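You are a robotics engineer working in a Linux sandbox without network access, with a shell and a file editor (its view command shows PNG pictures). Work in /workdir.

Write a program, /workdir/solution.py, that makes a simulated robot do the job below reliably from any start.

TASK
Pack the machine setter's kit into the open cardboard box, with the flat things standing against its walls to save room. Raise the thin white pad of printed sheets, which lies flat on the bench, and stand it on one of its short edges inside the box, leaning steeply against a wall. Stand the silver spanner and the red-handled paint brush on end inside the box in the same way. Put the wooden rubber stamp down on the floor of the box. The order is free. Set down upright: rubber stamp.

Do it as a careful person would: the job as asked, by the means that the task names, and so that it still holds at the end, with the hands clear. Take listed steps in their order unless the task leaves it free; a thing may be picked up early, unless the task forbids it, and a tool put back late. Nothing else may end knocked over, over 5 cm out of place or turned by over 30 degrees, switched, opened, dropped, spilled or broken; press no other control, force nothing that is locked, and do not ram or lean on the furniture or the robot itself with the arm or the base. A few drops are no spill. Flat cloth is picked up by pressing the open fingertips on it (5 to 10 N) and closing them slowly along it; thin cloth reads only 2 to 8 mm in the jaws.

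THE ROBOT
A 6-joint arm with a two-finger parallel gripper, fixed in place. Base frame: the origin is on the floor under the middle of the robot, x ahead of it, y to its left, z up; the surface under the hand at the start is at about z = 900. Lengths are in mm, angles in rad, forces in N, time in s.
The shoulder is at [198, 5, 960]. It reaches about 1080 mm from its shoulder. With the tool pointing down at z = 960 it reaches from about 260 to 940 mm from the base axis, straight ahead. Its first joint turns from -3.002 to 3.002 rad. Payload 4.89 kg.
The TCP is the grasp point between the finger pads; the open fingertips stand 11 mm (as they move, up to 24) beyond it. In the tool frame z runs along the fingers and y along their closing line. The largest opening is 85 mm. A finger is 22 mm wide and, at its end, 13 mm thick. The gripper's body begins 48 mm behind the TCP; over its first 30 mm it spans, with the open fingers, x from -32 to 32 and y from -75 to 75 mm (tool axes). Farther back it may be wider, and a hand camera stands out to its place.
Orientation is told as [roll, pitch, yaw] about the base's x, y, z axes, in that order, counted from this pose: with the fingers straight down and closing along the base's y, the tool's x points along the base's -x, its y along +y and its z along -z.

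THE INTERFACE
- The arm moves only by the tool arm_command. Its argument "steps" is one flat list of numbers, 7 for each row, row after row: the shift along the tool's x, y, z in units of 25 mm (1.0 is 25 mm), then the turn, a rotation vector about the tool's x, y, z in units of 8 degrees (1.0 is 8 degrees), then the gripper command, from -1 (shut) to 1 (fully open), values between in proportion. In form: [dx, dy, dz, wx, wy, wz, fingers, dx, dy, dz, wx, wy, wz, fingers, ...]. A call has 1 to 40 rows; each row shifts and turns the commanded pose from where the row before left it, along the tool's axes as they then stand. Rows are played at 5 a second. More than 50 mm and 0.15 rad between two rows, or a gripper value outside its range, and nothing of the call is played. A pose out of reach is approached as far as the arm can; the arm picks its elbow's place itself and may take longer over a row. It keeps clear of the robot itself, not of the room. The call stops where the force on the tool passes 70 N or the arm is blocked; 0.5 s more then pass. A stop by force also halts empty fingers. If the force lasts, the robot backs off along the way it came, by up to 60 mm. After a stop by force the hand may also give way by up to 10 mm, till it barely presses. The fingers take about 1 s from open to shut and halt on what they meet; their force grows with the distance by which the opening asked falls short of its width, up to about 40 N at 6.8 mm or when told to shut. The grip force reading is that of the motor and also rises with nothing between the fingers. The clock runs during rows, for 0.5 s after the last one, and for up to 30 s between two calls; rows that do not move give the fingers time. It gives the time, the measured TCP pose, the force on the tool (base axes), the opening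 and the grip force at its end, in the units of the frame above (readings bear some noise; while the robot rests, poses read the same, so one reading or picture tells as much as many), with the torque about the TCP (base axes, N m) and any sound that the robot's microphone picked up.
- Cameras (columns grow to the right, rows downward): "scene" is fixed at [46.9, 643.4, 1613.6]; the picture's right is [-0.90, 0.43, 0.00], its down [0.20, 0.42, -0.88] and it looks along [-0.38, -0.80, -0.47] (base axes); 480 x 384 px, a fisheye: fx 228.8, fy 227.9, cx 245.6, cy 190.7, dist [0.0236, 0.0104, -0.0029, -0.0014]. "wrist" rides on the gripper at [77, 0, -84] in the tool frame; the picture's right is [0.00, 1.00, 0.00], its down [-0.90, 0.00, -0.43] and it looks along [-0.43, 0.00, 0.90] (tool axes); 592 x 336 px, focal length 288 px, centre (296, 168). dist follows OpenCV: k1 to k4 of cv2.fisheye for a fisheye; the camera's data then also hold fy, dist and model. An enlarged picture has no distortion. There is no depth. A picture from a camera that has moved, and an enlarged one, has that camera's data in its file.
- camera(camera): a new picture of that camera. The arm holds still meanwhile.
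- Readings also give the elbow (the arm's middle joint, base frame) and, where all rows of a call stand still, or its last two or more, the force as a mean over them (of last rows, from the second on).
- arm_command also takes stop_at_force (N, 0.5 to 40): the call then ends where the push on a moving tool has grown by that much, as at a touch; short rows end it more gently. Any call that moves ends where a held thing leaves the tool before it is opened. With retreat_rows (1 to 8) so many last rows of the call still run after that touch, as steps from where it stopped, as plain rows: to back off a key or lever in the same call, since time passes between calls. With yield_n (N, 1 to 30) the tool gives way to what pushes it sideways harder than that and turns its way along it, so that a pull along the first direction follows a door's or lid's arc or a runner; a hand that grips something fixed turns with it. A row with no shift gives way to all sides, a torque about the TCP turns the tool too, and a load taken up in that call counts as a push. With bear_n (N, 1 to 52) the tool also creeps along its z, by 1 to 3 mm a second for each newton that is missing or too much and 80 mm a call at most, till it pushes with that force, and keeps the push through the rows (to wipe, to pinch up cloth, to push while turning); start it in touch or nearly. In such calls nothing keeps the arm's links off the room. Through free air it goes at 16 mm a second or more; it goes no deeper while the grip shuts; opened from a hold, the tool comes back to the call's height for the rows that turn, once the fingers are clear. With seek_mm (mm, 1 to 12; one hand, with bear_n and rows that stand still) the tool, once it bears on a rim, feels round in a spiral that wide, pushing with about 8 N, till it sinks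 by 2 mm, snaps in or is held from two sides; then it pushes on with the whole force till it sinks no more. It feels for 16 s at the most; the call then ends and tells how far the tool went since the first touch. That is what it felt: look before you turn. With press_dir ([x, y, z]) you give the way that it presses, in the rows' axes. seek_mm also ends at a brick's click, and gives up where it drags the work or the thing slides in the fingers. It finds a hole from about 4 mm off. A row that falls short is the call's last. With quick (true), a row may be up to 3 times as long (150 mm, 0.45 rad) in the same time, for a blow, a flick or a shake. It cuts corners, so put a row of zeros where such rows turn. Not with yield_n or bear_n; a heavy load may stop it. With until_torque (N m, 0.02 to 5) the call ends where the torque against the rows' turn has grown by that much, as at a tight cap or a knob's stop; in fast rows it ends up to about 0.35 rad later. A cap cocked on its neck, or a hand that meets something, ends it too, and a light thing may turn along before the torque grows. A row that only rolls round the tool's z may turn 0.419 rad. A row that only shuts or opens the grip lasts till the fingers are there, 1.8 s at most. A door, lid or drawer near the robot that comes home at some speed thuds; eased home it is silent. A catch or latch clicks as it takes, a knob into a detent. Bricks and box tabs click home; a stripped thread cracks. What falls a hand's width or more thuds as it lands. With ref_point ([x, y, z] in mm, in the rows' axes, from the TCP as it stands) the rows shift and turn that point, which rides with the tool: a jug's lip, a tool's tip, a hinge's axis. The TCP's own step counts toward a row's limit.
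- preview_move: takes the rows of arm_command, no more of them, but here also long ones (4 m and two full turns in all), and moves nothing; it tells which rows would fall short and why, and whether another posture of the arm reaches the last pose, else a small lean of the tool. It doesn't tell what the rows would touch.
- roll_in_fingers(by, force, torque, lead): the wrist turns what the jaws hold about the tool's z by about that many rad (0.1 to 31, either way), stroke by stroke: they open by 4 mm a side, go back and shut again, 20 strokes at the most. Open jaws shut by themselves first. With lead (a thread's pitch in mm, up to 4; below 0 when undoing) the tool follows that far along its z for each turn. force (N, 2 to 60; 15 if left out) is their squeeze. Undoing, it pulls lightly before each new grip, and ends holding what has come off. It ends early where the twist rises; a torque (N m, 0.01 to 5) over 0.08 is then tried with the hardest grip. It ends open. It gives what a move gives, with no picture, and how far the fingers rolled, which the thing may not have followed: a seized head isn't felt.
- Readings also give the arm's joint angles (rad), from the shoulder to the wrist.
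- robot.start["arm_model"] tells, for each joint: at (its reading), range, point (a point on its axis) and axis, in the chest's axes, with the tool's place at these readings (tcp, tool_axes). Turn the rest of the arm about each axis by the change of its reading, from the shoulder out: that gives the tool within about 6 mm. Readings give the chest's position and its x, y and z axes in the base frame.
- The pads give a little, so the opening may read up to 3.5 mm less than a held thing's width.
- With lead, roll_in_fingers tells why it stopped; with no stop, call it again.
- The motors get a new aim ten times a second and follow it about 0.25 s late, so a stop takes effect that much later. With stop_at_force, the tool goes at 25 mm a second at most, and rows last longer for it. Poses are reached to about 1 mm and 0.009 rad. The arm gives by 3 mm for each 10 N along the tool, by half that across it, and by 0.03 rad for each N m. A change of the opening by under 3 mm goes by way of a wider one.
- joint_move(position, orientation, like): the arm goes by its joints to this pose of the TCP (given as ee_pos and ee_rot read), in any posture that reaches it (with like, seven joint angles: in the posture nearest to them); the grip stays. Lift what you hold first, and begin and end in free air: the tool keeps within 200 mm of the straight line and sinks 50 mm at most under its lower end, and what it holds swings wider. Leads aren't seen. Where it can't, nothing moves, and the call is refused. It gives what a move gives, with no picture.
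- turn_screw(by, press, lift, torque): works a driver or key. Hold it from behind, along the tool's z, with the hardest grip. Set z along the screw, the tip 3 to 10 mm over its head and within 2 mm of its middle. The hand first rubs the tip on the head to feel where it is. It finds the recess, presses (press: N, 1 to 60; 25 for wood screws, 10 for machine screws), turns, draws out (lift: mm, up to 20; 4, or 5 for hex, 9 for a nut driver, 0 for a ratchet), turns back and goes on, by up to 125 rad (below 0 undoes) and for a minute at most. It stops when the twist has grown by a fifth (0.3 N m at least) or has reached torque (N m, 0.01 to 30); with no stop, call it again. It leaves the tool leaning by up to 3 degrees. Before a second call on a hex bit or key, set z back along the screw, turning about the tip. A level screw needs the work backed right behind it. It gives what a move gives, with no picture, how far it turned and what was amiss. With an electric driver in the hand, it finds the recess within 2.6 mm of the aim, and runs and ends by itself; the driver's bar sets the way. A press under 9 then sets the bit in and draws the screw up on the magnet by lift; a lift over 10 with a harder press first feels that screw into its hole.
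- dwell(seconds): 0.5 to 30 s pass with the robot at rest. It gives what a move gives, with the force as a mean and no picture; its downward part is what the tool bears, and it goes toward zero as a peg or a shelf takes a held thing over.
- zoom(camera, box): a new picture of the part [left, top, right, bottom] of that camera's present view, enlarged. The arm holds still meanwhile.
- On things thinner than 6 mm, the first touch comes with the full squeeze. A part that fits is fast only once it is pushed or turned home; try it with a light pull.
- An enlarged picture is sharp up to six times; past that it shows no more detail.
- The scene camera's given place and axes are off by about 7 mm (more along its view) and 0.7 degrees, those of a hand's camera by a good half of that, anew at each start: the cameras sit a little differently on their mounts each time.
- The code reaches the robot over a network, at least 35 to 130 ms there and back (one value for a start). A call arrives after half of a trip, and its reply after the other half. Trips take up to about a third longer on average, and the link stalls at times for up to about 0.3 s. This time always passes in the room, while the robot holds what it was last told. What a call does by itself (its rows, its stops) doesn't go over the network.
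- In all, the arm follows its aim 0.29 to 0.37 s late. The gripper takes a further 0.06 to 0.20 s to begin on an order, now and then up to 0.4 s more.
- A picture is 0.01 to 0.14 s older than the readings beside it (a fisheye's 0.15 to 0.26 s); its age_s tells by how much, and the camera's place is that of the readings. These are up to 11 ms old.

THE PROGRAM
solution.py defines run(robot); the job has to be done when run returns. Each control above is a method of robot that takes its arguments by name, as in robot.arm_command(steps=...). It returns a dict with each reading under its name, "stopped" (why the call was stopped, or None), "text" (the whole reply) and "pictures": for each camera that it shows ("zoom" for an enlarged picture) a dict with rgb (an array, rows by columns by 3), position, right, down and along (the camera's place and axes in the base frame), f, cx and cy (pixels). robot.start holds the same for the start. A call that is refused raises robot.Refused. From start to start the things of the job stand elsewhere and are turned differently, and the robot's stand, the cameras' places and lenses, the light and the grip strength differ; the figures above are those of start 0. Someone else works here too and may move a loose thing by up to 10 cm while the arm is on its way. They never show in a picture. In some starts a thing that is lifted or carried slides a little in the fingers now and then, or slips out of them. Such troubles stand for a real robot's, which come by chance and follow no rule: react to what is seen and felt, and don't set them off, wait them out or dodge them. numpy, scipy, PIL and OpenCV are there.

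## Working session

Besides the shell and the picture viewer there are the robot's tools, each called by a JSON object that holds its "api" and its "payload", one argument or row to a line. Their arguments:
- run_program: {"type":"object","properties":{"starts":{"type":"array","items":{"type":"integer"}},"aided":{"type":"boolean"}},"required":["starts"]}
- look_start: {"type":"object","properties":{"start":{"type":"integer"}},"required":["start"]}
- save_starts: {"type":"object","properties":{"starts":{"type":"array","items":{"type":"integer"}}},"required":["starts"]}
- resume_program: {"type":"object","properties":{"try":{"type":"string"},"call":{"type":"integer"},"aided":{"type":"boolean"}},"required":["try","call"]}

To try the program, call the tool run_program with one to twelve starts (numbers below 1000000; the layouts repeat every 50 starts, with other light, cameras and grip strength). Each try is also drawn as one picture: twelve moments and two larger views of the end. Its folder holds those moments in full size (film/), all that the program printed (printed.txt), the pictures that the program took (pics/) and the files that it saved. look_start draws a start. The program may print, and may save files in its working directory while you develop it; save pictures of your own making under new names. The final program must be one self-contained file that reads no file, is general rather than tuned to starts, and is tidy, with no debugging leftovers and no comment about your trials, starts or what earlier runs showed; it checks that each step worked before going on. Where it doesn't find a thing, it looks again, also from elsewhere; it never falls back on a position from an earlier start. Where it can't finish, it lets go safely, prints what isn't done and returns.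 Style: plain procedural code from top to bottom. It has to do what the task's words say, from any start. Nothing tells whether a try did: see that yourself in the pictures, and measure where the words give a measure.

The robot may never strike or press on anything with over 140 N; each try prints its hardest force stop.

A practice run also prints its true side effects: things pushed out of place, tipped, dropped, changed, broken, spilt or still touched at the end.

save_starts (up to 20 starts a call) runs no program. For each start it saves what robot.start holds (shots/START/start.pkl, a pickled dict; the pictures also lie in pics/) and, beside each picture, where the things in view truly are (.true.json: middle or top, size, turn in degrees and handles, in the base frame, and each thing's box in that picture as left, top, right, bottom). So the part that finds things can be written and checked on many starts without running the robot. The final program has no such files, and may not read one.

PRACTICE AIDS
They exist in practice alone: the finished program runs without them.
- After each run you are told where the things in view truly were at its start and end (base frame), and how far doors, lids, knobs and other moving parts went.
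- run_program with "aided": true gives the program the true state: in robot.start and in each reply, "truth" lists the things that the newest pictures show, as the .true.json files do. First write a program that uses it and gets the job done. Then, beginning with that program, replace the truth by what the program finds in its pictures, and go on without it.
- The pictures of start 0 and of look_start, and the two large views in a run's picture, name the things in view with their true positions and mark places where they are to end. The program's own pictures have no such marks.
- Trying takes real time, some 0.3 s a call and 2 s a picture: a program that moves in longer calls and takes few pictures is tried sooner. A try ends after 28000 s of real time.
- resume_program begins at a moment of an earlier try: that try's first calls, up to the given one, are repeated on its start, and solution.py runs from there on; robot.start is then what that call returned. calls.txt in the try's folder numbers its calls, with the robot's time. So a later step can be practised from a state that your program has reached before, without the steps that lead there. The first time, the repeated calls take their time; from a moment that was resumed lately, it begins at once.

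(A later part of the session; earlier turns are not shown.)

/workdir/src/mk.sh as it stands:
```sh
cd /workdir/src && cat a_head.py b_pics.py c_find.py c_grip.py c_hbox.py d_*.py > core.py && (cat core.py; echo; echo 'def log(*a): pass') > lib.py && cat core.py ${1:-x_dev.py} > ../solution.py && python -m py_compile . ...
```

```bash
cd /workdir/src; cat d_3act.py
```

```text
# ---------------------------------------------------------------- handling

def touch_down(goal, level):
    """Bring the fingertips down on a surface; tells how far over the expected level they came to rest."""
    if not creep(shifted(goal, 4 * EZ)):
        feel_down(9)
    log("touch", lowest_tip(job.tool, job.width) - level)
    return lowest_tip(job.tool, job.width) - level


def rise(by):
    """Go straight up by as much of this as the arm can."""
    tops = [shifted(job.aim, height * EZ) for height in np.linspace(by, by / 4, 4)]
    for top in [top for top in tops if joints_for(top[None]) is not None][:1] * 2:
        if play(line([job.aim, top], 15)[1:]) is None:
            break
    check_hold()


def hover(name, local, gap):
    """Bring the tool over a thing; tells whether that still lies where the plan has it."""
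    job.gap = gap
    travel(approach(job.things[name], local)[0])
    if in_box(job.things[name]):
        return True
    if not look_again(name):
        return False
    over = approach(job.things[name], local)[0]
    (go if apart(over, job.aim) < 40 else travel)(over)
    return True


def slide(name, plan):
    """Slide a flat thing along the bench under the fingertips."""
    if not hover(name, plan.press, plan.gap):
        return
    start = job.things[name]
    if -3 < touch_down(start @ plan.press, lowest_tip(start @ plan.press, plan.gap)) < 14:
        push = dict(bear_n=12, press_dir=list(-job.aim[2, :3]))
        play([job.aim] * 4, **push)
        poses = line([start] + plan.way[1:], 10, 0.05)[1:] @ plan.press
        for part in np.array_split(poses, len(poses) // 40 + 1):
            part[:, 2, 3] = job.aim[2, 3]
            if play(part, **dict(push, press_dir=list(-job.aim[2, :3]))):
                break
        job.things[name] = job.tool @ np.linalg.inv(plan.press)
    rise(12)
    rise(120)
    look_again(name)


def draw(name, way):
    """Draw a thing along the floor of the box under the fingertips, with a light touch."""
    job.gap = SHUT
    travel(shifted(way[0], 225 * EZ))
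    job.failed.append(way[0])
    if -9 < touch_down(way[0], lowest_tip(way[0], SHUT)) < 20:
        end = shifted(way[1], job.aim[:3, 3] - way[0][:3, 3])
        play(line([job.aim, job.aim, end], 3)[1:], bear_n=3, press_dir=list(-job.aim[2, :3]))
    rise(225)
    search(name)


def hold(name, grip):
    job.held, job.held_width, job.grip, job.first_grip = name, job.width, grip, grip
    job.packed.discard(name)
    log("held", name)


def take(name, grasp):
    """Grip the stamp, the spanner or the brush and lift it; tells whether it is in the hand."""
    gap, width = open_for(name, grasp, in_box(job.things[name])), grip_width(name, grasp)
    if not hover(name, grasp, gap):
        return False
    T = job.things[name]
    way, ground = approach(T, grasp), ground_under(T)
    if len(way) > 2 and creep(way[1]):
        there = False
    elif name == "stamp" or lowest_tip(way[-1], gap) > ground + 4:
        there = not creep(way[-1]) or apart(job.tool, way[-1]) < 6
    else:
        high = touch_down(way[-1], ground)
        there, T = -3 < high < 8, shifted(T, high * (high > 3) * EZ)
        go(shifted(job.aim, (0.7 - (tip_z(width) - tip_z(gap)) * job.aim[2, 2]) * EZ))
    if there:
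        set_gap(SHUT, 8)
        log("shut", job.width, width)
    if not there or abs(job.width - width) > 6:
        log("miss", there, job.tool[2, 3] - way[-1][2, 3], job.reply["ft_force"])
        job.failed.append(way[-1])
        set_gap(gap)
        go(*[tool for tool in way[::-1] if tool[2, 3] > job.aim[2, 3] + 3] or way[:1], step=12)
        look_again(name)
        return False
    hold(name, np.linalg.inv(job.tool) @ T)
    go(way[1] if len(way) > 2 else shifted(job.aim, 15 * EZ), step=5)
    go(way[0], step=12)
    return True


def pinch(plan):
    """Pinch the pad's overhanging end and lift it; tells whether it is in the hand."""
    job.gap = PINCH_GAP
    travel(plan.way[0])
    log("prepinch", snap())
    blocked = creep(plan.way[1], plan.way[2], force=6)
    if not blocked:
        go(*plan.way[3:], step=6)
        set_gap(SHUT, 4)
        log("shut", job.width, 6)
    if blocked or abs(job.width - SIZE["pad"][2]) > 3:
        set_gap(PINCH_GAP, 6)
        go(*plan.way[:2][::-1] if blocked else plan.way[::-1], step=10)
        search("pad")
        return False
    hold("pad", plan.grip)
    job.pinch = plan
    go(*plan.lift[1:], step=10)
    return True


def set_down(name):
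    """Put the held thing back on the bench; if it has pivoted in the fingers, the bench turns it back."""
    if name == "pad":
        travel(job.pinch.lift[-1])
        go(*job.pinch.lift[::-1], step=10)
        let_go(job.things[name], PINCH_GAP)
        go(*job.pinch.way[::-1], step=8)
        return
    plan = plan_set_down(name, job.first_grip) or plan_set_down(name, job.first_grip, False)
    if plan is None:
        raise Setback(f"the bench has no room for the {name}")
    travel(plan.way[0])
    if not creep(shifted(plan.way[1], 8 * EZ), force=3 if name == "stamp" else 8):
        feel_down(25, 2.0 if name == "stamp" else 4.0)
    if name != "stamp":
        go(shifted(job.aim, 0.7 * EZ))
    let_go(plan.rest, plan.gap, 6)
    rise(HOVER)


def let_go(rest, gap, pace=3.0):
    job.things[job.held], job.held = rest, None
    set_gap(gap, pace)


def check_grip(view, doubt=1):
    """See how the spanner or the brush now sits in the fingers; tells whether it has moved there."""
    likeness, grip = grip_seen(view, doubt)
    log("grip", likeness, job.dbg, apart(grip, job.grip), view)
    moved = likeness > SURE["held"] and apart(grip, job.grip) > 7 * doubt
    if moved:
        job.grip = grip
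    return moved


def line_up(name):
    """Carry the held thing to the mouth of the box; returns the plan and pictures that show the rim."""
    for first in (True, False):
        plan = plan_place(name, job.grip, 10) or plan_place(name, job.grip, 3)
        if plan is None:
            raise Setback(f"the box has no room for the {name}")
        travel(plan.way[0])
        views = [snap()]
        log("over", views[0])
        if name not in SLANT:
            return plan, views
        if not (first and check_grip(views[0])):
            creep(shifted(plan.way[0], -100 * EZ), force=3)
            return plan, views + [snap()]


def lower(name, plan, view):
    """Lower the held thing to the floor of the box; tells whether it stands there as planned."""
    low = plan.way[-1]
    if name in SLANT and check_grip(view, 2):
        return False
    touched = creep(*plan.way[1:-1], shifted(low, 8 * EZ), force=3) or feel_down(22, 2.0)
    high = job.tool[2, 3] - low[2, 3]
    log("floor", touched, high)
    if not touched or high > 30:
        return False
    if name in SLANT:
        job.grip = job.grip @ pose(-high * (job.tool @ job.grip)[2, 0] * EX)
        check_grip(snap(), 2)
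        length = (job.tool @ job.grip)[:3, 0]
        return abs(np.sign(length[2]) * length @ plan.out - np.sin(LEAN)) < 0.13
    return True


def put_in(name):
    """Carry the held thing into the box and leave it there."""
    if name in SLANT:
        check_grip(snap())
    for _ in range(4):
        plan, views = line_up(name)
        in_place = box_in_place(views)
        if in_place and lower(name, plan, views[-1]):
            break
        go(*[T for T in plan.way[::-1] if T[2, 3] > job.aim[2, 3]], step=12)
        if not in_place:
            find_box()
    else:
        raise Setback(f"the {name} did not come to stand on the floor of the box")
    job.packed.add(name)
    if name == "stamp":
        let_go(plan.rest, 55)
        go(plan.way[0])
    elif name == "pad":
        foot = job.tool[:3, 3] + job.tool[:3, 2] * (FLOOR_Z + 1 - job.tool[2, 3]) / job.tool[2, 2]
        foot[2] = FLOOR_Z
        let_go(plan.rest, PAD_GAP)
        poses = tip_over(foot, plan.out, plan.side)
        go(*poses[1:-1], step=5)
        go(poses[-1])
    else:
        let_go(plan.rest, plan.gap)
        go(shifted(job.aim, plan.away[1][:3, 3] - plan.away[0][:3, 3]), step=10)
        go(plan.away[2])
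    check_box()


def advance(name):
    """Make one move toward getting a thing into the box."""
    if name in job.lost:
        return search(name)
    kind, plan = next_move(name) or (None, None)
    log("move", name, kind)
    if kind in ("slide", "draw"):
        (slide if kind == "slide" else draw)(name, plan)
    elif kind is not None:
        if pinch(plan) if kind == "pinch" else take(name, plan):
            (set_down if kind == "shift" else put_in)(name)
    elif (in_box(job.things[name]) or not box_has_room(name)) and (unpack := plan_unpack(name)) is not None:
        log("move", unpack[0], "unpack")
        if take(*unpack):
            set_down(unpack[0])
    else:
        job.lost.add(name)
        raise Setback(f"the hand has no room to take the {name}")


def free_hand():
    """After a setback: raise the hand and set down what it still holds, if need be right below."""
    for _ in range(3):
        try:
            rise(60 if job.held else 100)
            return set_down(job.held) if job.held else None
        except Setback as setback:
            log("setback", "free", str(setback))
    if job.held:
        name, middle = job.held, (job.tool @ job.grip)[:3, 3]
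        if play(line([job.aim, shifted(job.aim, (BENCH_Z - middle[2]) * EZ)], 5)[1:], stop_at_force=3):
            let_go(job.tool @ job.grip, job.width + 14)
            job.lost.add(name)
            rise(150)


def pack_all():
    """Work on the things in their order; first on those that lie in the box, last on those that gave trouble."""
    moves, setbacks, troubles = dict.fromkeys(ORDER, 0), dict.fromkeys(ORDER, 0), {}
    while not job.held:
        todo = [name for name in ORDER if name not in job.packed and moves[name] < MOST_MOVES and setbacks[name] < 4]
        strays = sorted(set(todo) & boxed_things(), key=lambda name: (setbacks[name], moves[name] // 4, -job.things[name][2, 3]))
        if not todo:
            break
        name = strays[0] if strays else min(todo, key=setbacks.get)
        moves[name] += 1
        try:
            advance(name)
        except Setback as setback:
            log("setback", name, str(setback))
            troubles[name] = setback
            setbacks[name] += not isinstance(setback, Slip)
            free_hand()
    return troubles


def run(robot):
    job.__dict__.update(robot=robot, camera_fix=np.eye(4), calibrated=False, cast=0, gap=OPEN, held=None, things={},
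                        packed=set(), lost=set(), failed=[], fits={}, pad_place=None, dice=np.random.default_rng(1))
    note(robot.start)
    job.aim = job.tool
    try:
        survey()
        job.lost = set(SIZE) - set(job.things)
        find_box()
        troubles = pack_all()
    except (Setback, robot.Refused) as setback:
        troubles = dict.fromkeys(ORDER, setback)
    for name in ORDER:
        if name not in job.packed:
            print(f"Not done: the {name} is not packed ({troubles.get(name, 'no move got it there')}).")
    log("END", job.packed)
```

```bash
cd /workdir/src; sh mk.sh; sed -n 355,420p a_head.py; cat b_pics.py | head -240
```

```text
            steps += [*(change[:3, 3] / 25), *(spin / (8 * DEG)), np.clip(2 * job.gap / OPEN - 1, -1, 1)]
            job.aim = T
        reply = job.robot.arm_command(steps=[float(value) for value in steps], **options)
        note(reply)
        stopped = reply["stopped"] or ("out of reach" if "out of reach" in reply["text"] else None)
        if stopped or "bear_n" in options or np.linalg.norm(job.aim[:3, 3] - job.tool[:3, 3]) > 12:
            job.aim = job.tool
        if stopped:
            return stopped
    return None


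def check_hold():
    """If the fingers have lost what they held, note over which place that was."""
    if job.held and job.width < 0.4 * job.held_width:
        name, job.held = job.held, None
        job.things[name] = flat_pose(*(job.tool @ job.grip)[:2, 3], BENCH_Z + SIZE[name][2] / 2, 0)
        job.lost.add(name)
        raise Slip(f"the {name} slipped out of the fingers")


def play_through(poses, **options):
    stopped = play(poses, **options)
    check_hold()
    if stopped:
        raise Setback(f"the arm was stopped: {stopped}")


def go(*stations, step=25.0, **options):
    """Move straight through the stations, by `step` mm a row."""
    play_through(line([job.aim, *stations], step, min(0.12, step / 200))[1:], **options)


def set_gap(gap, pace=17.0):
    """Open or shut the fingers by `pace` mm a row."""
    gaps = np.linspace(job.width, gap, int(abs(gap - job.width) / pace) + 2)[1:].tolist() + [gap] * 3
    play([job.aim] * len(gaps), gaps)


def creep(*stations, force=4.0, step=5.0):
    """Move slowly through the stations till something is touched; tells whether that happened."""
    stopped = play(line([job.aim, *stations], step)[1:], stop_at_force=force)
    check_hold()
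    return stopped is not None


def feel_down(limit, force=2.5):
    """Sink very slowly by up to `limit` mm; tells whether something was touched."""
    return creep(shifted(job.aim, -limit * EZ), force=force, step=1.0)


def joint_path(corners):
    """Joint angles along straight legs in joint space, close enough together to be rows."""
    path = [corners[0][None]]
    for a, b in zip(corners, corners[1:]):
        probe = arm_frames(np.linspace(a, b, 9))[0]
        shift = np.linalg.norm(np.diff(probe[:, :3, 3], axis=0), axis=1).max()
        spin = Rotation.from_matrix(np.swapaxes(probe[:-1, :3, :3], 1, 2) @ probe[1:, :3, :3]).magnitude().max()
        path.append(np.linspace(a, b, int(8 * max(shift / 32, spin / 0.12)) + 2)[1:])
    return np.concatenate(path)


def clear_path(path, distance):
    """Whether the arm keeps its distance from everything along a path; it may be closer at the ends."""
    load = (job.width, job.held, job.grip if job.held else None)
    way = np.cumsum(np.linalg.norm(np.diff(path, axis=0, prepend=path[:1]), axis=1))


# ---------------------------------------------------------------- pictures

def view_of(picture):
    """A picture of the hand camera with its pose as given and as calibrated."""
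    given = pose(picture["position"], np.column_stack([picture["right"], picture["down"], picture["along"]]))
    lens = np.array([[picture["f"], 0, picture["cx"] - 0.5], [0, picture["f"], picture["cy"] - 0.5], [0, 0, 1]])
    view = SimpleNamespace(rgb=np.asarray(picture["rgb"], np.uint8), lens=lens, given=given, tool=job.tool,
                           pose=given @ job.camera_fix)
    view.free = hand_free(view, job.width)
    return view


def snap():
    return view_of(job.robot.camera(camera="wrist")["pictures"]["wrist"])


def pixels(view, points):
    seen = within(view.pose, points) @ view.lens.T
    return seen[..., :2] / np.maximum(seen[..., 2:], 1e-3)


def rays(view, spots, camera=None):
    spots = np.concatenate([spots, np.ones_like(spots[..., :1])], -1)
    return unit(spots @ np.linalg.inv(view.lens).T @ (view.pose if camera is None else camera)[:3, :3].T)


def at_height(view, spots, z):
    way = rays(view, np.asarray(spots, float))
    return view.pose[:3, 3] + way * ((z - view.pose[2, 3]) / way[..., 2])[..., None]


def plane_map(view, plane):
    """The homography from (x, y) in the frame `plane` to pixels."""
    return view.lens @ (np.linalg.inv(view.pose) @ plane)[:3, [0, 1, 3]]


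def sample(image, spots):
    """Values of an image at spots (x, y) given as rows or as a grid; zero outside it."""
    grid = np.asarray(spots, np.float32)
    values = cv2.remap(image, grid.reshape(-1, grid.shape[-2], 2), None, cv2.INTER_LINEAR)
    return values.reshape(grid.shape[:-1] + image.shape[2:])


def blot(mask, view, points, value):
    """Fill the outline that a convex body has in the view."""
    points = points[within(view.pose, points)[:, 2] > 10]
    if len(points) > 2:
        hull = cv2.convexHull(pixels(view, points).astype(np.float32))
        cv2.fillConvexPoly(mask, np.round(hull * 8).astype(np.int32), value, cv2.LINE_8, 3)


def block(xs, ys, zs):
    return np.array(list(product(xs, ys, zs)), float)


def hand_free(view, gap):
    """Mask of the pixels that the hand does not hide."""
    free = np.ones(view.rgb.shape[:2], np.uint8)
    half, tip = gap / 2, tip_z(gap)
    slack = 2.0 if job.calibrated else 7.0
    parts = [((-11, 11), (half, half + 13), (tip - 42, tip)), ((-19, 19), (half - 2, half + 32), (tip - 66, tip - 41)),
             ((-11, 11), (52, 76), (-60, -32))]
    for side, (xs, ys, zs) in product((-1, 1), parts):
        corners = block(*(np.add(span, (-slack, slack)) for span in (xs, ys, zs))) * [1, side, 1]
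        blot(free, view, placed(view.tool, corners), 0)
    return free


def blur(image, sigma):
    return cv2.GaussianBlur(image, (0, 0), sigma)


def log_colour(view):
    return np.log(view.rgb.astype(np.float32) + 20) - job.cast


def camera_pose(place, target, top, drop=0.0):
    """The tool pose for a camera at `place` with its picture's top toward `top`, and the target
    seen `drop` rad above the picture's middle."""
    along = unit(target - place)
    right = unit(np.cross(along, top))
    axes = np.column_stack([right, np.cross(along, right), along]) @ turn(EX, -drop)
    return pose(place, axes) @ np.linalg.inv(CAMERA_MOUNT)


# ---------------------------------------------------------------- the survey

def sweep_to(spot, tilt):
    """Swing the camera high over a spot, looking `tilt` rad outward, and take a picture; None if it can't."""
    out = unit((spot - ARM_BASE) * [1, 1, 0])
    for z in np.arange(1430, 1300, -10):
        place = np.array([spot[0], spot[1], z])
        goal = camera_pose(place, place + out * np.tan(tilt) - EZ, turn(EZ, 12 * DEG) @ out)
        Q = joints_for(goal[None])
        if Q is not None:
            path = joint_path([job.joints, Q[0]])
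            links, radii = link_balls(arm_frames(path)[1])
            room = (from_mast(links) - radii).min(1)
            if room.min() >= min(room[0], 6):
                play(path_poses(path, goal))
                return snap()
    return None


def edge_points(view):
    """Where the pale bench top meets the blue floor, on the plane of the top."""
    colour = blur(view.rgb.astype(np.float32), 0.8)
    blue = (colour[..., 2] - colour[..., 0]) / (colour[..., 2] + colour[..., 0] + 10)
    floor = cv2.morphologyEx((blue > 0.27).astype(np.uint8), cv2.MORPH_OPEN, np.ones((5, 5)))
    shade = colour[..., 0]
    bright, dark = cv2.dilate(shade, np.ones((7, 7))), cv2.erode(shade, np.ones((7, 7)))
    pale = cv2.morphologyEx(((np.abs(blue) < 0.15) & (shade > 80)).astype(np.uint8), cv2.MORPH_OPEN, np.ones((7, 7)))
    near = (cv2.dilate(floor, np.ones((7, 7))) & cv2.dilate(pale, np.ones((7, 7))) & view.free) > 0
    level = np.where(near, shade - (bright + dark) / 2, np.nan)
    spots = []
    for step, a, b in (((1, 0), level[:, :-1], level[:, 1:]), ((0, 1), level[:-1], level[1:])):
        v, u = np.nonzero(a * b < 0)
        spots.append(np.column_stack([u, v]) + np.outer(a[v, u] / (a[v, u] - b[v, u]), step))
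    return at_height(view, np.vstack(spots), BENCH_Z)


def find_bench(views):
    """Set the bench's frame: origin on its front edge, x into the bench, y along the edge."""
    points = np.vstack([edge_points(view) for view in views])[:, :2]
    most, bins = 0, np.arange(200, 650, 3)
    for angle in np.arange(-65, 65, 0.5) * DEG:
        counts = np.convolve(np.histogram(points @ heading(angle)[:2], bins)[0], [1, 2, 1], "same")
        if counts.max() > most:
            most, edge = counts.max(), (angle, bins[counts.argmax()] + 1.5)
    if most < 150:
        return False
    for width in (6, 3, 2):
        on_edge = points[np.abs(points @ heading(edge[0])[:2] - edge[1]) < width]
        edge = least_squares(lambda e: on_edge @ heading(e[0])[:2] - e[1], edge, loss="soft_l1").x
    job.bench = pose(heading(edge[0]) * edge[1] + BENCH_Z * EZ, turn(EZ, edge[0]))
    job.bench_ends = np.percentile(on_edge @ job.bench[:2, 1], [0.5, 99.5])
    return True


def ray_miss(a, b, spots_a, spots_b, fix):
    """For matched spots of two views: by how many pixels their rays miss, and at what height."""
    camera_a, camera_b = a.given @ fix, b.given @ fix
    way_a, way_b = rays(a, spots_a, camera_a), rays(b, spots_b, camera_b)
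    base, normal = camera_b[:3, 3] - camera_a[:3, 3], np.cross(way_a, way_b)
    sine = np.linalg.norm(normal, axis=1)
    far_a, far_b = ((np.cross(base, way) * normal).sum(1) / sine ** 2 for way in (way_b, way_a))
    return normal @ base / sine / np.hypot(far_a, far_b) * a.lens[0, 0], camera_a[2, 3] + far_a * way_a[:, 2]


def calibrate(views):
    """Find how the camera really sits on the hand, from features that several views share."""
    sift = cv2.SIFT_create(1200, contrastThreshold=0.02, enable_precise_upscale=True)
    marks = [sift.detectAndCompute(cv2.cvtColor(view.rgb, cv2.COLOR_RGB2GRAY), view.free) for view in views]
    pairs = []
    for i, j in zip(*np.triu_indices(len(views), 1)):
        base = np.linalg.norm(views[i].given[:3, 3] - views[j].given[:3, 3])
        if not 60 < base < 600 or min(len(marks[i][0]), len(marks[j][0])) < 10:
            continue
        found = [m for m, n in cv2.BFMatcher().knnMatch(marks[i][1], marks[j][1], k=2) if m.distance < 0.8 * n.distance]
        if len(found) >= 5:
            spots_a = np.array([marks[i][0][m.queryIdx].pt for m in found])
            spots_b = np.array([marks[j][0][m.trainIdx].pt for m in found])
            miss, z = ray_miss(views[i], views[j], spots_a, spots_b, np.eye(4))
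            sound = (np.abs(miss) < 8) & (z > 700) & (z < 1200)
            pairs.append((views[i], views[j], spots_a[sound], spots_b[sound]))

    def fix_of(x):
        return pose(x[:3], Rotation.from_rotvec(x[3:] * 0.002).as_matrix())

    def misses(x):
        return np.concatenate([ray_miss(*pair, fix_of(x))[0] for pair in pairs] + [0.08 * x])

    x = np.zeros(6)
    for scale in (2.0, 0.7, 0.3):
        x = least_squares(misses, x, loss="cauchy", f_scale=scale).x
    job.camera_fix, job.calibrated = fix_of(x), True
    for view in views:
        view.pose = view.given @ job.camera_fix


def balance_white(views):
    """Find the camera's colour cast from the grey of the bench."""
    colours = np.vstack([np.log(view.rgb[::4, ::4].reshape(-1, 3) + 20.0) for view in views])
    tints = colours - colours.mean(1, keepdims=True)
    pale = (np.abs(tints).max(1) < 0.12) & (colours.min(1) > np.log(140)) & (colours.max(1) < np.log(255))
    job.cast = np.median(tints[pale], 0).astype(np.float32)


def surface_points(views, masks, heights):
    """Points on the edges of what the views show, by sweeping a level plane through these heights."""
    details = []
    for view, mask in zip(views, masks):
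        grey = log_colour(view).mean(2)
        detail = blur(grey, 0.9) - blur(grey, 2.5)
        details.append(detail / np.sqrt(cv2.blur(detail ** 2, (7, 7)) + 1e-5) * mask)
    clouds = []
    for view, detail in zip(views, details):
        others = np.argsort([np.linalg.norm(other.pose[:3, 3] - view.pose[:3, 3]) for other in views])[1:5]
        v, u = np.nonzero(detail ** 2 > 0.7)
        v, u = v[(u + v) % 2 == 0], u[(u + v) % 2 == 0]
        scores = np.zeros((len(heights), len(others), len(u)), np.float32)
        for (k, z), (n, other) in product(enumerate(heights), enumerate(others)):
            warp = plane_map(views[other], pose(z * EZ)) @ np.linalg.inv(plane_map(view, pose(z * EZ)))
            seen = cv2.warpPerspective(details[other], warp, detail.shape[::-1], flags=cv2.WARP_INVERSE_MAP | 1)
            unlike = cv2.subtract(seen, detail)
            scores[k, n] = 1 - cv2.blur(cv2.multiply(unlike, unlike), (7, 7))[v, u]
        scores = np.sort(scores, 1)[:, -2:].mean(1)
        level, best = scores.argmax(0), scores.max(0)
        rival = np.where(np.abs(np.arange(len(heights))[:, None] - level) > 2, scores, -1).max(0)
        sure = (best > 0.62) & (best - rival > 0.2) & (level > 0)
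        clouds.append(at_height(view, np.column_stack([u, v])[sure], heights[level[sure]]))
    points = np.vstack(clouds)
    votes = sum((cKDTree(cloud).query(points, distance_upper_bound=7)[0] < 7).astype(int) for cloud in clouds)
    return points[votes >= 2]


def survey_views(shift=0.0):
    """Pictures from a zigzag above the bench, from its left end to its right."""
    views = []
    for count, along in enumerate(np.arange(680, -640, -90) + shift):
        spot = placed(job.bench, [[240 if count % 2 else 130, along, 0]])[0] - ARM_BASE
        spot *= min(1, (790 if count % 2 else 700) / np.hypot(*spot[:2]))
        views.append(sweep_to(spot + ARM_BASE, (4 if count % 2 else -7) * DEG))
    return [view for view in views if view]
```

```bash
cd /workdir/src; head -330 d_2plan.py
```

```text
# ---------------------------------------------------------------- planning

def slanted(toward, tilt, camera_up=True):
    """Tool axes that lean `tilt` from straight down toward a level direction, with the fingers level."""
    side = np.cross(EZ, toward)
    return tool_axes(toward * np.sin(tilt) - EZ * np.cos(tilt), -side if camera_up else side)


def side_grasp(name, at, end, tilt, camera_up):
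    """The tool's pose in the frame of the spanner or the brush, its fingertips astride it on the bench."""
    corner = [-11 if camera_up else 11, 0, tip_z(2 * half_width(name, at) + 25)]
    return tool_at(np.array([at, 0, -SIZE[name][2] / 2]), corner, slanted(end * EX, tilt * DEG, camera_up))


def holding_places(name, T):
    """Where fingers from above can hold a thing in the box: (cost, point, closing direction), in its frame."""
    if name == "spanner":
        return [(abs(x) / 6, x * EX, EY) for x in (0, -25, 25, -45, 45)]
    if name == "brush":
        return [(cost, x * EX, EY) for cost, x in ((0, 28), (6, -38), (10, -70))]
    if T[2, 2] > 0.9:
        return [(0, KNOB_Z * EZ, heading(angle)) for angle in np.arange(4) * np.pi / 4]
    places = [(0, KNOB_Z * EZ, unit(np.cross(T[2, :3], EZ))), (3, -28 * EZ, EX)]
    places += [(3, x * EX - 28 * EZ, across) for x, across in product((-22, 22), (EY, EZ)) if x * T[2, 0] > -5]
    return [place for place in places if abs(T[2, :3] @ place[2]) < 0.45]


def steep_grasps(name, T):
    """Ways to take a thing from above, between the walls of the box: (cost, kind, tool pose in its frame)."""
    for (cost, point, across), side in product(holding_places(name, T), (1, -1)):
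        rolls = (0, 12, -12, 22, -22) if point[2] == KNOB_Z else (0,)
        across = side * across if name == "stamp" else unit(np.cross(T[2, :3], side * EX))
        down = unit(across * (across @ T[2, :3]) - T[2, :3])
        for pitch, roll in product((0, 12, -12, 24, -24, 34, -34), rolls):
            grasp = pose(point, tool_axes(down, across) @ turn(EX, roll * DEG) @ turn(EY, pitch * DEG))
            gap = open_for(name, grasp, True)
            grasp = grasp @ pose((9 - tip_z(gap)) * EZ)
            short = max(FLOOR_Z + 1.5 * (name == "stamp") - lowest_tip(T @ grasp, gap), 0)
            yield cost + abs(pitch) / 8 + abs(roll) / 2 + short / 2 * (name == "stamp"), None, shifted(grasp, short * T[2, :3])


def grasps(name, for_box):
    """Ways to grip a thing, to put it into the box or just to shift it: (cost, kind, tool pose in its frame)."""
    if name == "stamp":
        tilts = (0, 18, 30) if for_box else (0, 20, 32, 42, 52, 62, 75, 90, 105)
        for tilt, azimuth, beyond in product(tilts, np.arange(24) * np.pi / 12, (-1, 14)):
            askew = abs(np.sin(azimuth))
            grasp = tool_at(KNOB_Z * EZ, [0, 0, beyond], slanted(heading(azimuth), tilt * DEG))
            yield tilt / 6 + 3 * askew + (beyond + 1) / 5, (tilt, round(askew)), grasp
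    elif for_box:
        for (end, at, cost), more in product(HOLDS[name], (0, -7, 6)):
            yield cost + abs(more) / 2, (end, more), side_grasp(name, at, end, SLANT[name] + more, True)
    else:
        for (rank, at), end, tilt in product(enumerate(BALANCE[name]), (1, -1), (0, 15, 30)):
            yield 5 * rank + tilt / 5, None, side_grasp(name, at - end * 11 * (tilt == 0), end, tilt, True)


def grip_width(name, grasp):
    """How wide a thing is between the fingers of a tool that has this pose in its frame."""
    if name != "stamp":
        return 2 * half_width(name, placed(grasp, [[0, 0, 10]])[0, 0])
    return 2 * KNOB_RADIUS if grasp[2, 3] > -12 else np.array([62, 32, 21])[np.abs(grasp[:3, 1]).argmax()]


def open_for(name, grasp, tight=False):
    return grip_width(name, grasp) + (18 if tight else 30 if name == "stamp" else 25)


def ground_under(T):
    return FLOOR_Z if in_box(T) else BENCH_Z


def approach(T, grasp):
    """The tool's way down to a grasp; in the box the last of it runs along the fingers."""
    tool = T @ grasp
    near = tool @ pose(-22 * EZ)
    return [shifted(near, 205 * EZ), near, tool] if in_box(T) else [shifted(tool, HOVER * EZ), tool]


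def clear_of_walls(tool, gap, margin):
    balls = np.vstack([finger_balls(gap), hand_balls(gap)])
    return np.min(from_box(placed(tool, balls[:, :3])) - balls[:, 3]) > margin


def clear_of_thing(name, grasp, gap):
    """Whether the open hand keeps off the thing that it is to grip."""
    balls, hand = thing_balls(name), np.vstack([finger_balls(gap), hand_balls(gap)])
    distances = np.linalg.norm(placed(grasp, hand[:, :3])[:, None] - balls[:, :3], axis=-1)
    return np.min(distances - hand[:, 3:] - balls[:, 3]) > 0


def lowest_tip(tool, gap):
    """The height of the lowest corner of the fingertips."""
    return placed(tool, block((-11, 11), (-gap / 2, gap / 2), [tip_z(gap)]))[:, 2].min()


def detour(goal):
    """A cost for not staying where the tool already is."""
    return min(apart(goal, job.aim) / 20, 8)


def wall_spots():
    """Places at the foot of the box's walls: (outward direction, point, whether the wall is a long one, offset)."""
    for wall in range(4):
        out = heading(yaw_of(job.box) + wall * np.pi / 2)
        middle = job.box[:3, 3] + out * BOX_HALF[wall % 2] + (FLOOR_Z - BENCH_Z) * EZ
        for offset in (0, 15, -15, 30, -30, 42, -42) if wall % 2 else (0, 12, -12):
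            yield out, middle + offset * np.cross(EZ, out), wall % 2 == 1, offset


def leaning(name, foot, out, lean, end=1, face=1):
    """The pose of a thing that stands on its `end` with its lower edge at `foot`, leaning outward."""
    up, inward = EZ * np.cos(lean) + out * np.sin(lean), EZ * np.sin(lean) - out * np.cos(lean)
    axes = np.column_stack([-end * up, np.cross(face * inward, -end * up), face * inward])
    return pose(foot + up * SIZE[name][0] / 2 + inward * SIZE[name][2] / 2, axes)


def plan_stand(grip, least):
    """Where to set the stamp down: tool poses from over the box to the floor."""
    plans = []
    for x, y, yaw in product((0, 20, -20, 40, -40), (0, 15, -15), np.arange(24) * np.pi / 12):
        T = job.box @ flat_pose(x, y, FLOOR_Z - BENCH_Z + SIZE["stamp"][2] / 2, yaw)
        low = T @ np.linalg.inv(grip)
        way = [shifted(low, 225 * EZ), low]
        cost = abs(x) / 8 + abs(y) / 3 + 6 * abs(np.sin(yaw)) + detour(way[0])
        plans.append((cost, [(way, 55, "stamp", grip, True)], SimpleNamespace(way=way, rest=T)))
    return best_plan(plans, least)


def plan_lean(name, grip, least):
    """Where to lean the spanner or the brush: tool poses from over the box to the wall, and away again."""
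    end = np.sign(grip[:3, 0] @ grip[:3, 3])
    reach = min(SIZE[name][0] * np.sin(LEAN), (RIM_Z - FLOOR_Z) * np.tan(LEAN))
    gap = grip_width(name, np.linalg.inv(grip)) + 14
    plans = []
    for (out, point, long_wall, offset), stand_off in product(wall_spots(), (2.5, 8, 14)):
        low = leaning(name, point - out * (reach + stand_off), out, LEAN, end) @ np.linalg.inv(grip)
        rest = leaning(name, point - out * (reach + stand_off), out, LEAN + stand_off / 170, end)
        clear = -out * (14 if SIZE[name][0] < RIM_Z - FLOOR_Z else 5)
        way = [shifted(low, 225 * EZ + clear), shifted(low, 20 * EZ + clear), shifted(low, 9 * EZ), low]
        back = shifted(low, -28 * low[:3, 2])
        away = [low, back, shifted(back, 130 * EZ)]
        cost = abs(offset) / 10 + (0 if long_wall else 4) + stand_off + crowding(name, point) + detour(way[0])
        plans.append((cost, [(way, gap, name, grip, True), (away, gap, name, None, True)],
                      SimpleNamespace(way=way, away=away, gap=gap, rest=rest, out=out)))
    return best_plan(plans, least)


def crowding(name, point):
    """A cost for standing near what already leans in the box, or where the pad is to lean."""
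    places = [job.things[other] for other in job.packed - {"stamp"}]
    if name != "pad" and "pad" not in job.packed and job.pad_place is not None:
        places.append(job.box @ job.pad_place)
    return sum(max(0, 110 - np.linalg.norm(T[:2, 3] - point[:2])) / 3 for T in places)


def tip_over(foot, out, side):
    """Tool poses in which the inner finger tips the pad from leaning inward to past upright, and withdraws."""
    poses = []
    for share in np.linspace(0, 1, 8):
        lean, tilt = PAD_TILT - share * (PAD_TILT + 5 * DEG), PAD_TILT + share * 5 * DEG
        tip = foot - 3 * out + (EZ * np.cos(lean) - out * np.sin(lean)) * (122 + 13 * share)
        axes = tool_axes(out * np.sin(tilt) - EZ * np.cos(tilt), side * out)
        poses.append(tool_at(tip, [0, -side * PAD_GAP / 2, tip_z(PAD_GAP)], axes))
    return poses + [shifted(poses[-1], 25 * EZ), shifted(poses[-1], 130 * EZ)]


def plan_pad(grip, least):
    """Where to lean the pad; for the last stretch it is tilted away from the wall, which leaves room for the hand."""
    plans = []
    for (out, point, long_wall, offset), side in product(wall_spots(), (1, -1)):
        foot = point - PAD_FOOT * out
        axes = tool_axes(out * np.sin(PAD_TILT) - EZ * np.cos(PAD_TILT), side * out)
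        low = tool_at(foot + EZ, placed(grip, [[SIZE["pad"][0] / 2, 0, 0]])[0], axes)
        high = pose(foot, turn(np.cross(EZ, out), PAD_TILT + 8 * DEG)) @ shifted(low, -foot)
        way = [shifted(high, 225 * EZ), shifted(high, 95 * EZ), shifted(low, 20 * EZ), low]
        rest = leaning("pad", foot + 3 * out, out, np.arcsin((PAD_FOOT - 3) / SIZE["pad"][0]))
        cost = abs(offset) / 10 + (6 if long_wall else 0) + crowding("pad", point) + detour(way[0])
        legs = [(way, PAD_GAP, "pad", grip, True), (tip_over(foot, out, side), PAD_GAP, "pad", None, True)]
        plans.append((cost, legs, SimpleNamespace(way=way, rest=rest, out=out, side=side)))
    return best_plan(plans, least)


def plan_place(name, grip, least):
    if name == "stamp":
        return plan_stand(grip, least)
    return plan_pad(grip, least) if name == "pad" else plan_lean(name, grip, least)


def fits_box(name, kind, grip, least):
    """Whether the box has a place for a thing that is held in this kind of grip."""
    key = (name, kind, np.clip(least, 4, 7))
    if key not in job.fits:
        job.fits[key] = plan_place(name, grip, key[2]) is not None
    return job.fits[key]


def box_has_room(name):
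    if name == "pad":
        return fits_box(name, None, pad_grip(1), 4)
    return any(fits_box(name, kind, np.linalg.inv(grasp), 4) for _, kind, grasp in grasps(name, True))


def bad_luck(tool):
    """A cost for trying again what has not worked."""
    return sum(20 for failed in job.failed if apart(failed, tool) < 20)


def best_grasp(name, T, choices, least):
    """Of these (cost, kind, tool pose in the thing's frame) the best (kind, pose) for a thing at T, or None."""
    plans, boxed = [], in_box(T)
    margin = min(least, 4) if boxed and not stands_well(name, T) else -1
    for cost, kind, grasp in choices:
        gap, tool = open_for(name, grasp, boxed), T @ grasp
        if name == "stamp" and (lowest_tip(tool, gap) < ground_under(T) + 1 or boxed and not clear_of_thing(name, grasp, gap)):
            continue
        if clear_of_walls(tool, gap, margin):
            legs = [(approach(T, grasp), gap, name, None, True)]
            plans.append((cost + bad_luck(tool), legs, (kind, grasp)))
    return best_plan(plans, least)


def plan_grasp(name, T, least, dearest=np.inf, for_box=True):
    """The best tool pose, in the thing's frame, that can take it at T and, with for_box, also put it there."""
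    choices = steep_grasps(name, T) if in_box(T) and not for_box else grasps(name, for_box)
    choices = [choice for choice in choices if choice[0] <= dearest]
    while (best := best_grasp(name, T, choices, least)) is not None:
        if not for_box or fits_box(name, best[0], np.linalg.inv(best[1]), least):
            return best[1]
        choices = [choice for choice in choices if choice[1] != best[0]]
    return None


def plan_set_down(name, grip, choosy=True):
    """Where on the bench to put a held thing, if choosy so that it can be taken well from there.

    A stamp that lay in the box is put down as it lay, and stood up with the next grip.
    """
    gap, T = min(open_for(name, np.linalg.inv(grip)), OPEN), job.things[name]
    lying = name == "stamp" and in_box(T) and T[2, 2] < 0.5
    for _, goal in open_places(name):
        if lying:
            goal = pose([*goal[:2, 3], T[2, 3] - FLOOR_Z + BENCH_Z], goal[:3, :3] @ T[:3, :3])
        low = goal @ np.linalg.inv(grip)
        way = [shifted(low, 1.5 * HOVER * EZ), low]
        if free_place(name, goal) and room_along(way, gap, name, grip, True) > 9:
            choices = (choice for choice in grasps(name, not lying) if choice[0] <= (15 if lying else 5))
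            choices = (choice for choice in choices if job.fits.get((name, choice[1], 7), True))
            if not choosy or best_grasp(name, goal, choices, 12) is not None:
                return SimpleNamespace(way=way, gap=gap, rest=goal)
    return None


def presses(name, gap):
    """Ways to put both fingertips on a flat thing: (cost, tool pose in the thing's frame)."""
    top = 1.0 if name == "spanner" else SIZE[name][2] / 2
    spots = [(0, 0)] if gap else product((0, -30, 30, -55, 55), (0, -30, 30))
    azimuths = np.arange(0, 360, 90 if gap else 45) * DEG
    for spot, azimuth, tilt, camera_up in product(spots, azimuths, (0, 15, 28, 42), (True, False)):
        x, y = (np.add(spot, np.outer((-1, 1), heading(azimuth + np.pi / 2)[:2]) * (gap / 2 + 4))).T
        if (tilt or camera_up) and np.all(np.abs(y) < half_width(name, x)):
            edge = 0 if tilt == 0 else -11 if camera_up else 11
            press = tool_at(np.array([*spot, top]), [edge, 0, tip_z(gap)], slanted(heading(azimuth), tilt * DEG, camera_up))
            yield tilt / 4 + np.hypot(*spot) / 8 + (0 if camera_up else 8), press


def free_presses(name, gap, least):
    """The cheapest presses for which the hand has room where the thing lies."""
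    T = job.things[name]
    free = ((cost, press) for cost, press in sorted(presses(name, gap), key=lambda entry: entry[0])
            if room_along([T @ press, shifted(T @ press, HOVER * EZ)], gap, name, None, True) >= least)
    return list(islice(free, 12))


def pinch_way(T, side):
    """Tool poses that bring the jaws round the pad's overhanging end and raise it into line with them."""
    along = T[:3, 0]
    z, up = along * np.cos(PINCH) - EZ * np.sin(PINCH), along * np.sin(PINCH) + EZ * np.cos(PINCH)
    axes, length = tool_axes(z, side * up), SIZE["pad"][0]
    far_end = T[:3, 3] + along * length / 2 - 3 * EZ
    poses = []
    for share in np.linspace(0, 1, 6):
        slope = share * (PINCH - 5.5 * DEG)
        near_end = far_end - length * (along * np.cos(slope) - EZ * np.sin(slope))
        poses.append(tool_at(near_end, [0, side * (5 * (1 - share) - PINCH_GAP / 2), tip_z(PINCH_GAP) - 28], axes))
    back = shifted(poses[0], -45 * z)
    return [shifted(back, 90 * EZ), back] + poses


def pad_grip(side):
    return pose([0, 0, 73.5], np.column_stack([EZ, side * EX, side * EY]))


def plan_pinch(T, least):
    """The tool's way to pinch the pad where it lies, with the pad's x pointing onto the bench; or None."""
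    plans = []
    for side, inward in product((1, -1), (90, 40)):
        way = pinch_way(T, side)
        lift = [way[-1], shifted(way[-1], 25 * EZ + 15 * T[:3, 0]), shifted(way[-1], 45 * EZ + inward * T[:3, 0])]
        legs = [(way, PINCH_GAP, "pad", None, True), (lift, 6, "pad", pad_grip(side), True)]
        plans.append(((90 - inward) / 10, legs, SimpleNamespace(way=way, lift=lift, grip=pad_grip(side))))
    return best_plan(plans, least)


def open_places(name, on_edge=False):
    """Poses for a thing along the front of the bench or over its edge, nearest first, with their cost."""
    T, z = job.things[name], SIZE[name][2] / 2
    alongs = np.arange(job.bench_ends[0] + 120, job.bench_ends[1] - 120, 35)
    if on_edge:
        goals = [(abs(yaw) / 4, flat_pose(26 * np.cos(yaw * DEG), along, z, (yaw + flip) * DEG))
                 for along, yaw, flip in product(alongs, (0, 15, -15, 25, -25), (0, 180))]
    else:
        goals = [(cost, flat_pose(depth, along, z, yaw)) for (depth, cost), along, yaw
                 in product(((100, 3), (150, 0), (200, 0)), alongs[::2], np.arange(12) * np.pi / 6)]
    goals = [(cost, job.bench @ goal) for cost, goal in goals]
    goals = [(cost + np.linalg.norm(goal[:3, 3] - T[:3, 3]) / 30 + 3 * abs(wrap(yaw_of(goal) - yaw_of(T))), goal)
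             for cost, goal in goals if np.any(np.abs(within(job.box, goal[:3, 3])[:2]) > BOX_HALF + 90)]
    return sorted(goals, key=lambda entry: entry[0])


def bench_room(name, poses):
    """For each of these poses of a thing, its distance from the box, the clutter and the rest of the kit."""
    balls = thing_balls(name)
    points = placed(poses, balls[:, :3])
    return (np.minimum(from_box(points), from_others(points, name)) - balls[:, 3]).min(-1)


def free_place(name, T):
```

```bash
cd /workdir/src; tail -n +331 d_2plan.py
```

```text
    return bench_room(name, T[None])[0] > 25


def inward_pad(T):
    return T if T[:3, 0] @ job.bench[:3, 0] > 0 else T @ pose([0, 0, 0], turn(EZ, np.pi))


def slides_freely(name, stations):
    room = bench_room(name, line(stations))
    return np.all(room >= np.minimum(room[0] - 1.5 + np.arange(len(room)), 12))


def best_slide(name, gap, pressing, ways, least):
    """Of these presses and these ways for a thing, the pair that leaves the hand most room; or None."""
    plans = []
    for (cost, press), way in product(pressing, ways):
        stations = list(line(way) @ press) + [shifted(way[-1] @ press, 130 * EZ)]
        plans.append((cost + 2 * len(way), [(stations, gap, name, None, True)], SimpleNamespace(gap=gap, press=press, way=way)))
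    return best_plan(plans, least)


def plan_slide(name, least):
    """How to slide a thing, under two spread fingertips, to where it can be taken; or None."""
    T, pressing = job.things[name], free_presses(name, PRESS_GAP, least)
    for _, goal in open_places(name, name == "pad")[:260] if pressing else []:
        ways = [[T, goal]] + [[T, pose(T[:3, 3] + share * (goal[:3, 3] - T[:3, 3]), axes), goal]
                              for share, axes in ((0.6, T[:3, :3]), (0.0, goal[:3, :3]))]
        ways = [way for way in ways if slides_freely(name, way)]
        if ways and (plan_pinch(inward_pad(goal), least + 8) if name == "pad" else plan_grasp(name, goal, least + 8, 5)) is not None:
            plan = best_slide(name, PRESS_GAP, pressing, ways, least)
            if plan is not None:
                return plan
    return None


def plan_nudge(name, least):
    """How to draw a thing out of a tight corner under the shut fingers; or None."""
    T, pressing = job.things[name], free_presses(name, SHUT, least)
    goals = np.array([shifted(T, far * heading(angle)) for far, angle in product((30, 60, 100, 150), np.arange(16) * np.pi / 8)])
    goals = np.concatenate([[T], goals[on_bench(goals[:, :3, 3], 60)]])
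    depth = within(job.bench, goals[:, :3, 3])[:, 0]
    worth = np.minimum(bench_room(name, goals), 70) - np.abs(depth - 120) / 4
    for k in np.argsort(-worth) if pressing else []:
        if worth[k] > worth[0] + 5 and slides_freely(name, [T, goals[k]]):
            plan = best_slide(name, SHUT, pressing, [[T, goals[k]]], least)
            if plan is not None:
                return plan
    return None


def fingertip_on(point, axes):
    """The pose with these axes in which the lowest part of the shut fingertips is at a point."""
    return tool_at(point, np.array([-11, -6, 0]) * np.sign(np.round(axes[2], 2)) + tip_z(SHUT) * EZ, axes)


def plan_draw(name, least):
    """How to draw a thing that lies by a wall toward the middle of the box, under the shut fingers; or None."""
    T, balls = job.things[name], thing_balls(name)
    balls = moved_balls(T, np.delete(balls, (8, 9), 0) if name == "stamp" else balls[np.abs(balls[:, 1]) < 10][::2] * [1, 0, 1, 1])
    covered = (np.linalg.norm(balls[:, None, :2] - balls[:, :2], axis=-1) < 14) & (balls[:, 2] > balls[:, None, 2] + 8)
    balls = balls[~covered.any(1) & (balls[:, 2] < FLOOR_Z + 60)]
    inward = (job.box[:3, 3] - T[:3, 3]) * [1, 1, 0]
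    angles = yaw_of(job.box) + np.arange(8) * np.pi / 4
    plans = []
    for ball, tilt, azimuth, spin in product(balls, (0, 10, 18, 28), angles, angles):
        tipping, upright = np.cross(heading(azimuth), EZ), tool_axes(-EZ, heading(spin))
        start = fingertip_on(ball[:3] + ball[3] * EZ, turn(tipping, tilt * DEG) @ upright)
        if (tilt or azimuth == angles[0]) and clear_of_walls(start, SHUT, least):
            cost = tilt / 5 + np.linalg.norm(ball[:2] - T[:2, 3]) / 6 + 5 * (ball[3] == KNOB_RADIUS) + bad_luck(start)
            for share, left in product((0.9, 0.7, 0.45), (1, 0.3)):
                end = fingertip_on(ball[:3] + ball[3] * EZ + share * inward, turn(tipping, left * tilt * DEG) @ upright)
                if clear_of_walls(end, SHUT, least):
                    legs = [([shifted(start, 225 * EZ), start, end, shifted(end, 225 * EZ)], SHUT, name, None, True)]
                    plans.append((cost + 20 * (1 - share) + 2 * (1 - left), legs, [start, end]))
                    break
    return best_plan(sorted(plans, key=lambda plan: plan[0])[:250], least, 14)


def overhangs(T):
    """Whether the pad lies with one end far enough over the edge to be pinched."""
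    slant = abs(T[:3, 0] @ job.bench[:3, 0])
    return slant > 0.85 and 8 < within(job.bench, T[:3, 3])[0] / slant < 34


def move_in_box(name):
    """What to do next with a thing that has fallen over in the box: (kind of move, its plan), or None."""
    T = job.things[name]
    for least in (9, 4, 0) if name != "pad" else ():
        if (grasp := plan_grasp(name, T, least)) is not None:
            return "take", grasp
        grasp = plan_grasp(name, T, least, for_box=False)
        if grasp is not None and (bad_luck(T @ grasp) == 0 or least == 0):
            return "shift", grasp
        if not in_box(T, -88) and (plan := plan_draw(name, least)) is not None:
            return "draw", plan
    return None


def move_on_bench(name):
    """What to do next with a thing on the bench: (kind of move, its plan), or None."""
    T = job.things[name]
    for least, dearest in ((10, 8), (4, np.inf), (-3, np.inf)) if box_has_room(name) else ():
        if name == "pad":
            if overhangs(T) and (plan := plan_pinch(inward_pad(T), least)) is not None:
                return "pinch", plan
        elif (grasp := plan_grasp(name, T, least, dearest)) is not None:
            return "take", grasp
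        elif (grasp := plan_grasp(name, T, least, for_box=False)) is not None:
            if plan_set_down(name, np.linalg.inv(grasp)) is not None:
                return "shift", grasp
        if name in ("pad", "spanner") and (plan := plan_slide(name, least)) is not None:
            return "slide", plan
        if name != "stamp" and least < 10 and (plan := plan_nudge(name, least)) is not None:
            return "slide", plan
    return None


def next_move(name):
    job.fits = {}
    if name in SLANT and (plan := plan_pad(pad_grip(1), 4)) is not None:
        job.pad_place = np.linalg.inv(job.box) @ plan.rest
    return move_in_box(name) if in_box(job.things[name]) else move_on_bench(name)


def plan_unpack(name):
    """Which packed thing to take out again so that this one gets room, and how: (its name, grasp), or None."""
    things, packed = job.things, job.packed
    movable = [other for other in ORDER if other in packed - {"pad"}]
    for out in [out for count in (1, 2, 3) for out in combinations(movable, count)]:
        job.things = {other: T for other, T in things.items() if other not in out}
        job.packed, job.fits = packed - set(out), {}
        helps = move_in_box(name) is not None if in_box(things[name]) else box_has_room(name)
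        job.things, job.packed = things, packed
        for other in out if helps else ():
            best = best_grasp(other, things[other], grasps(other, True), 3)
            if best is not None:
                return other, best[1]
    return None
```

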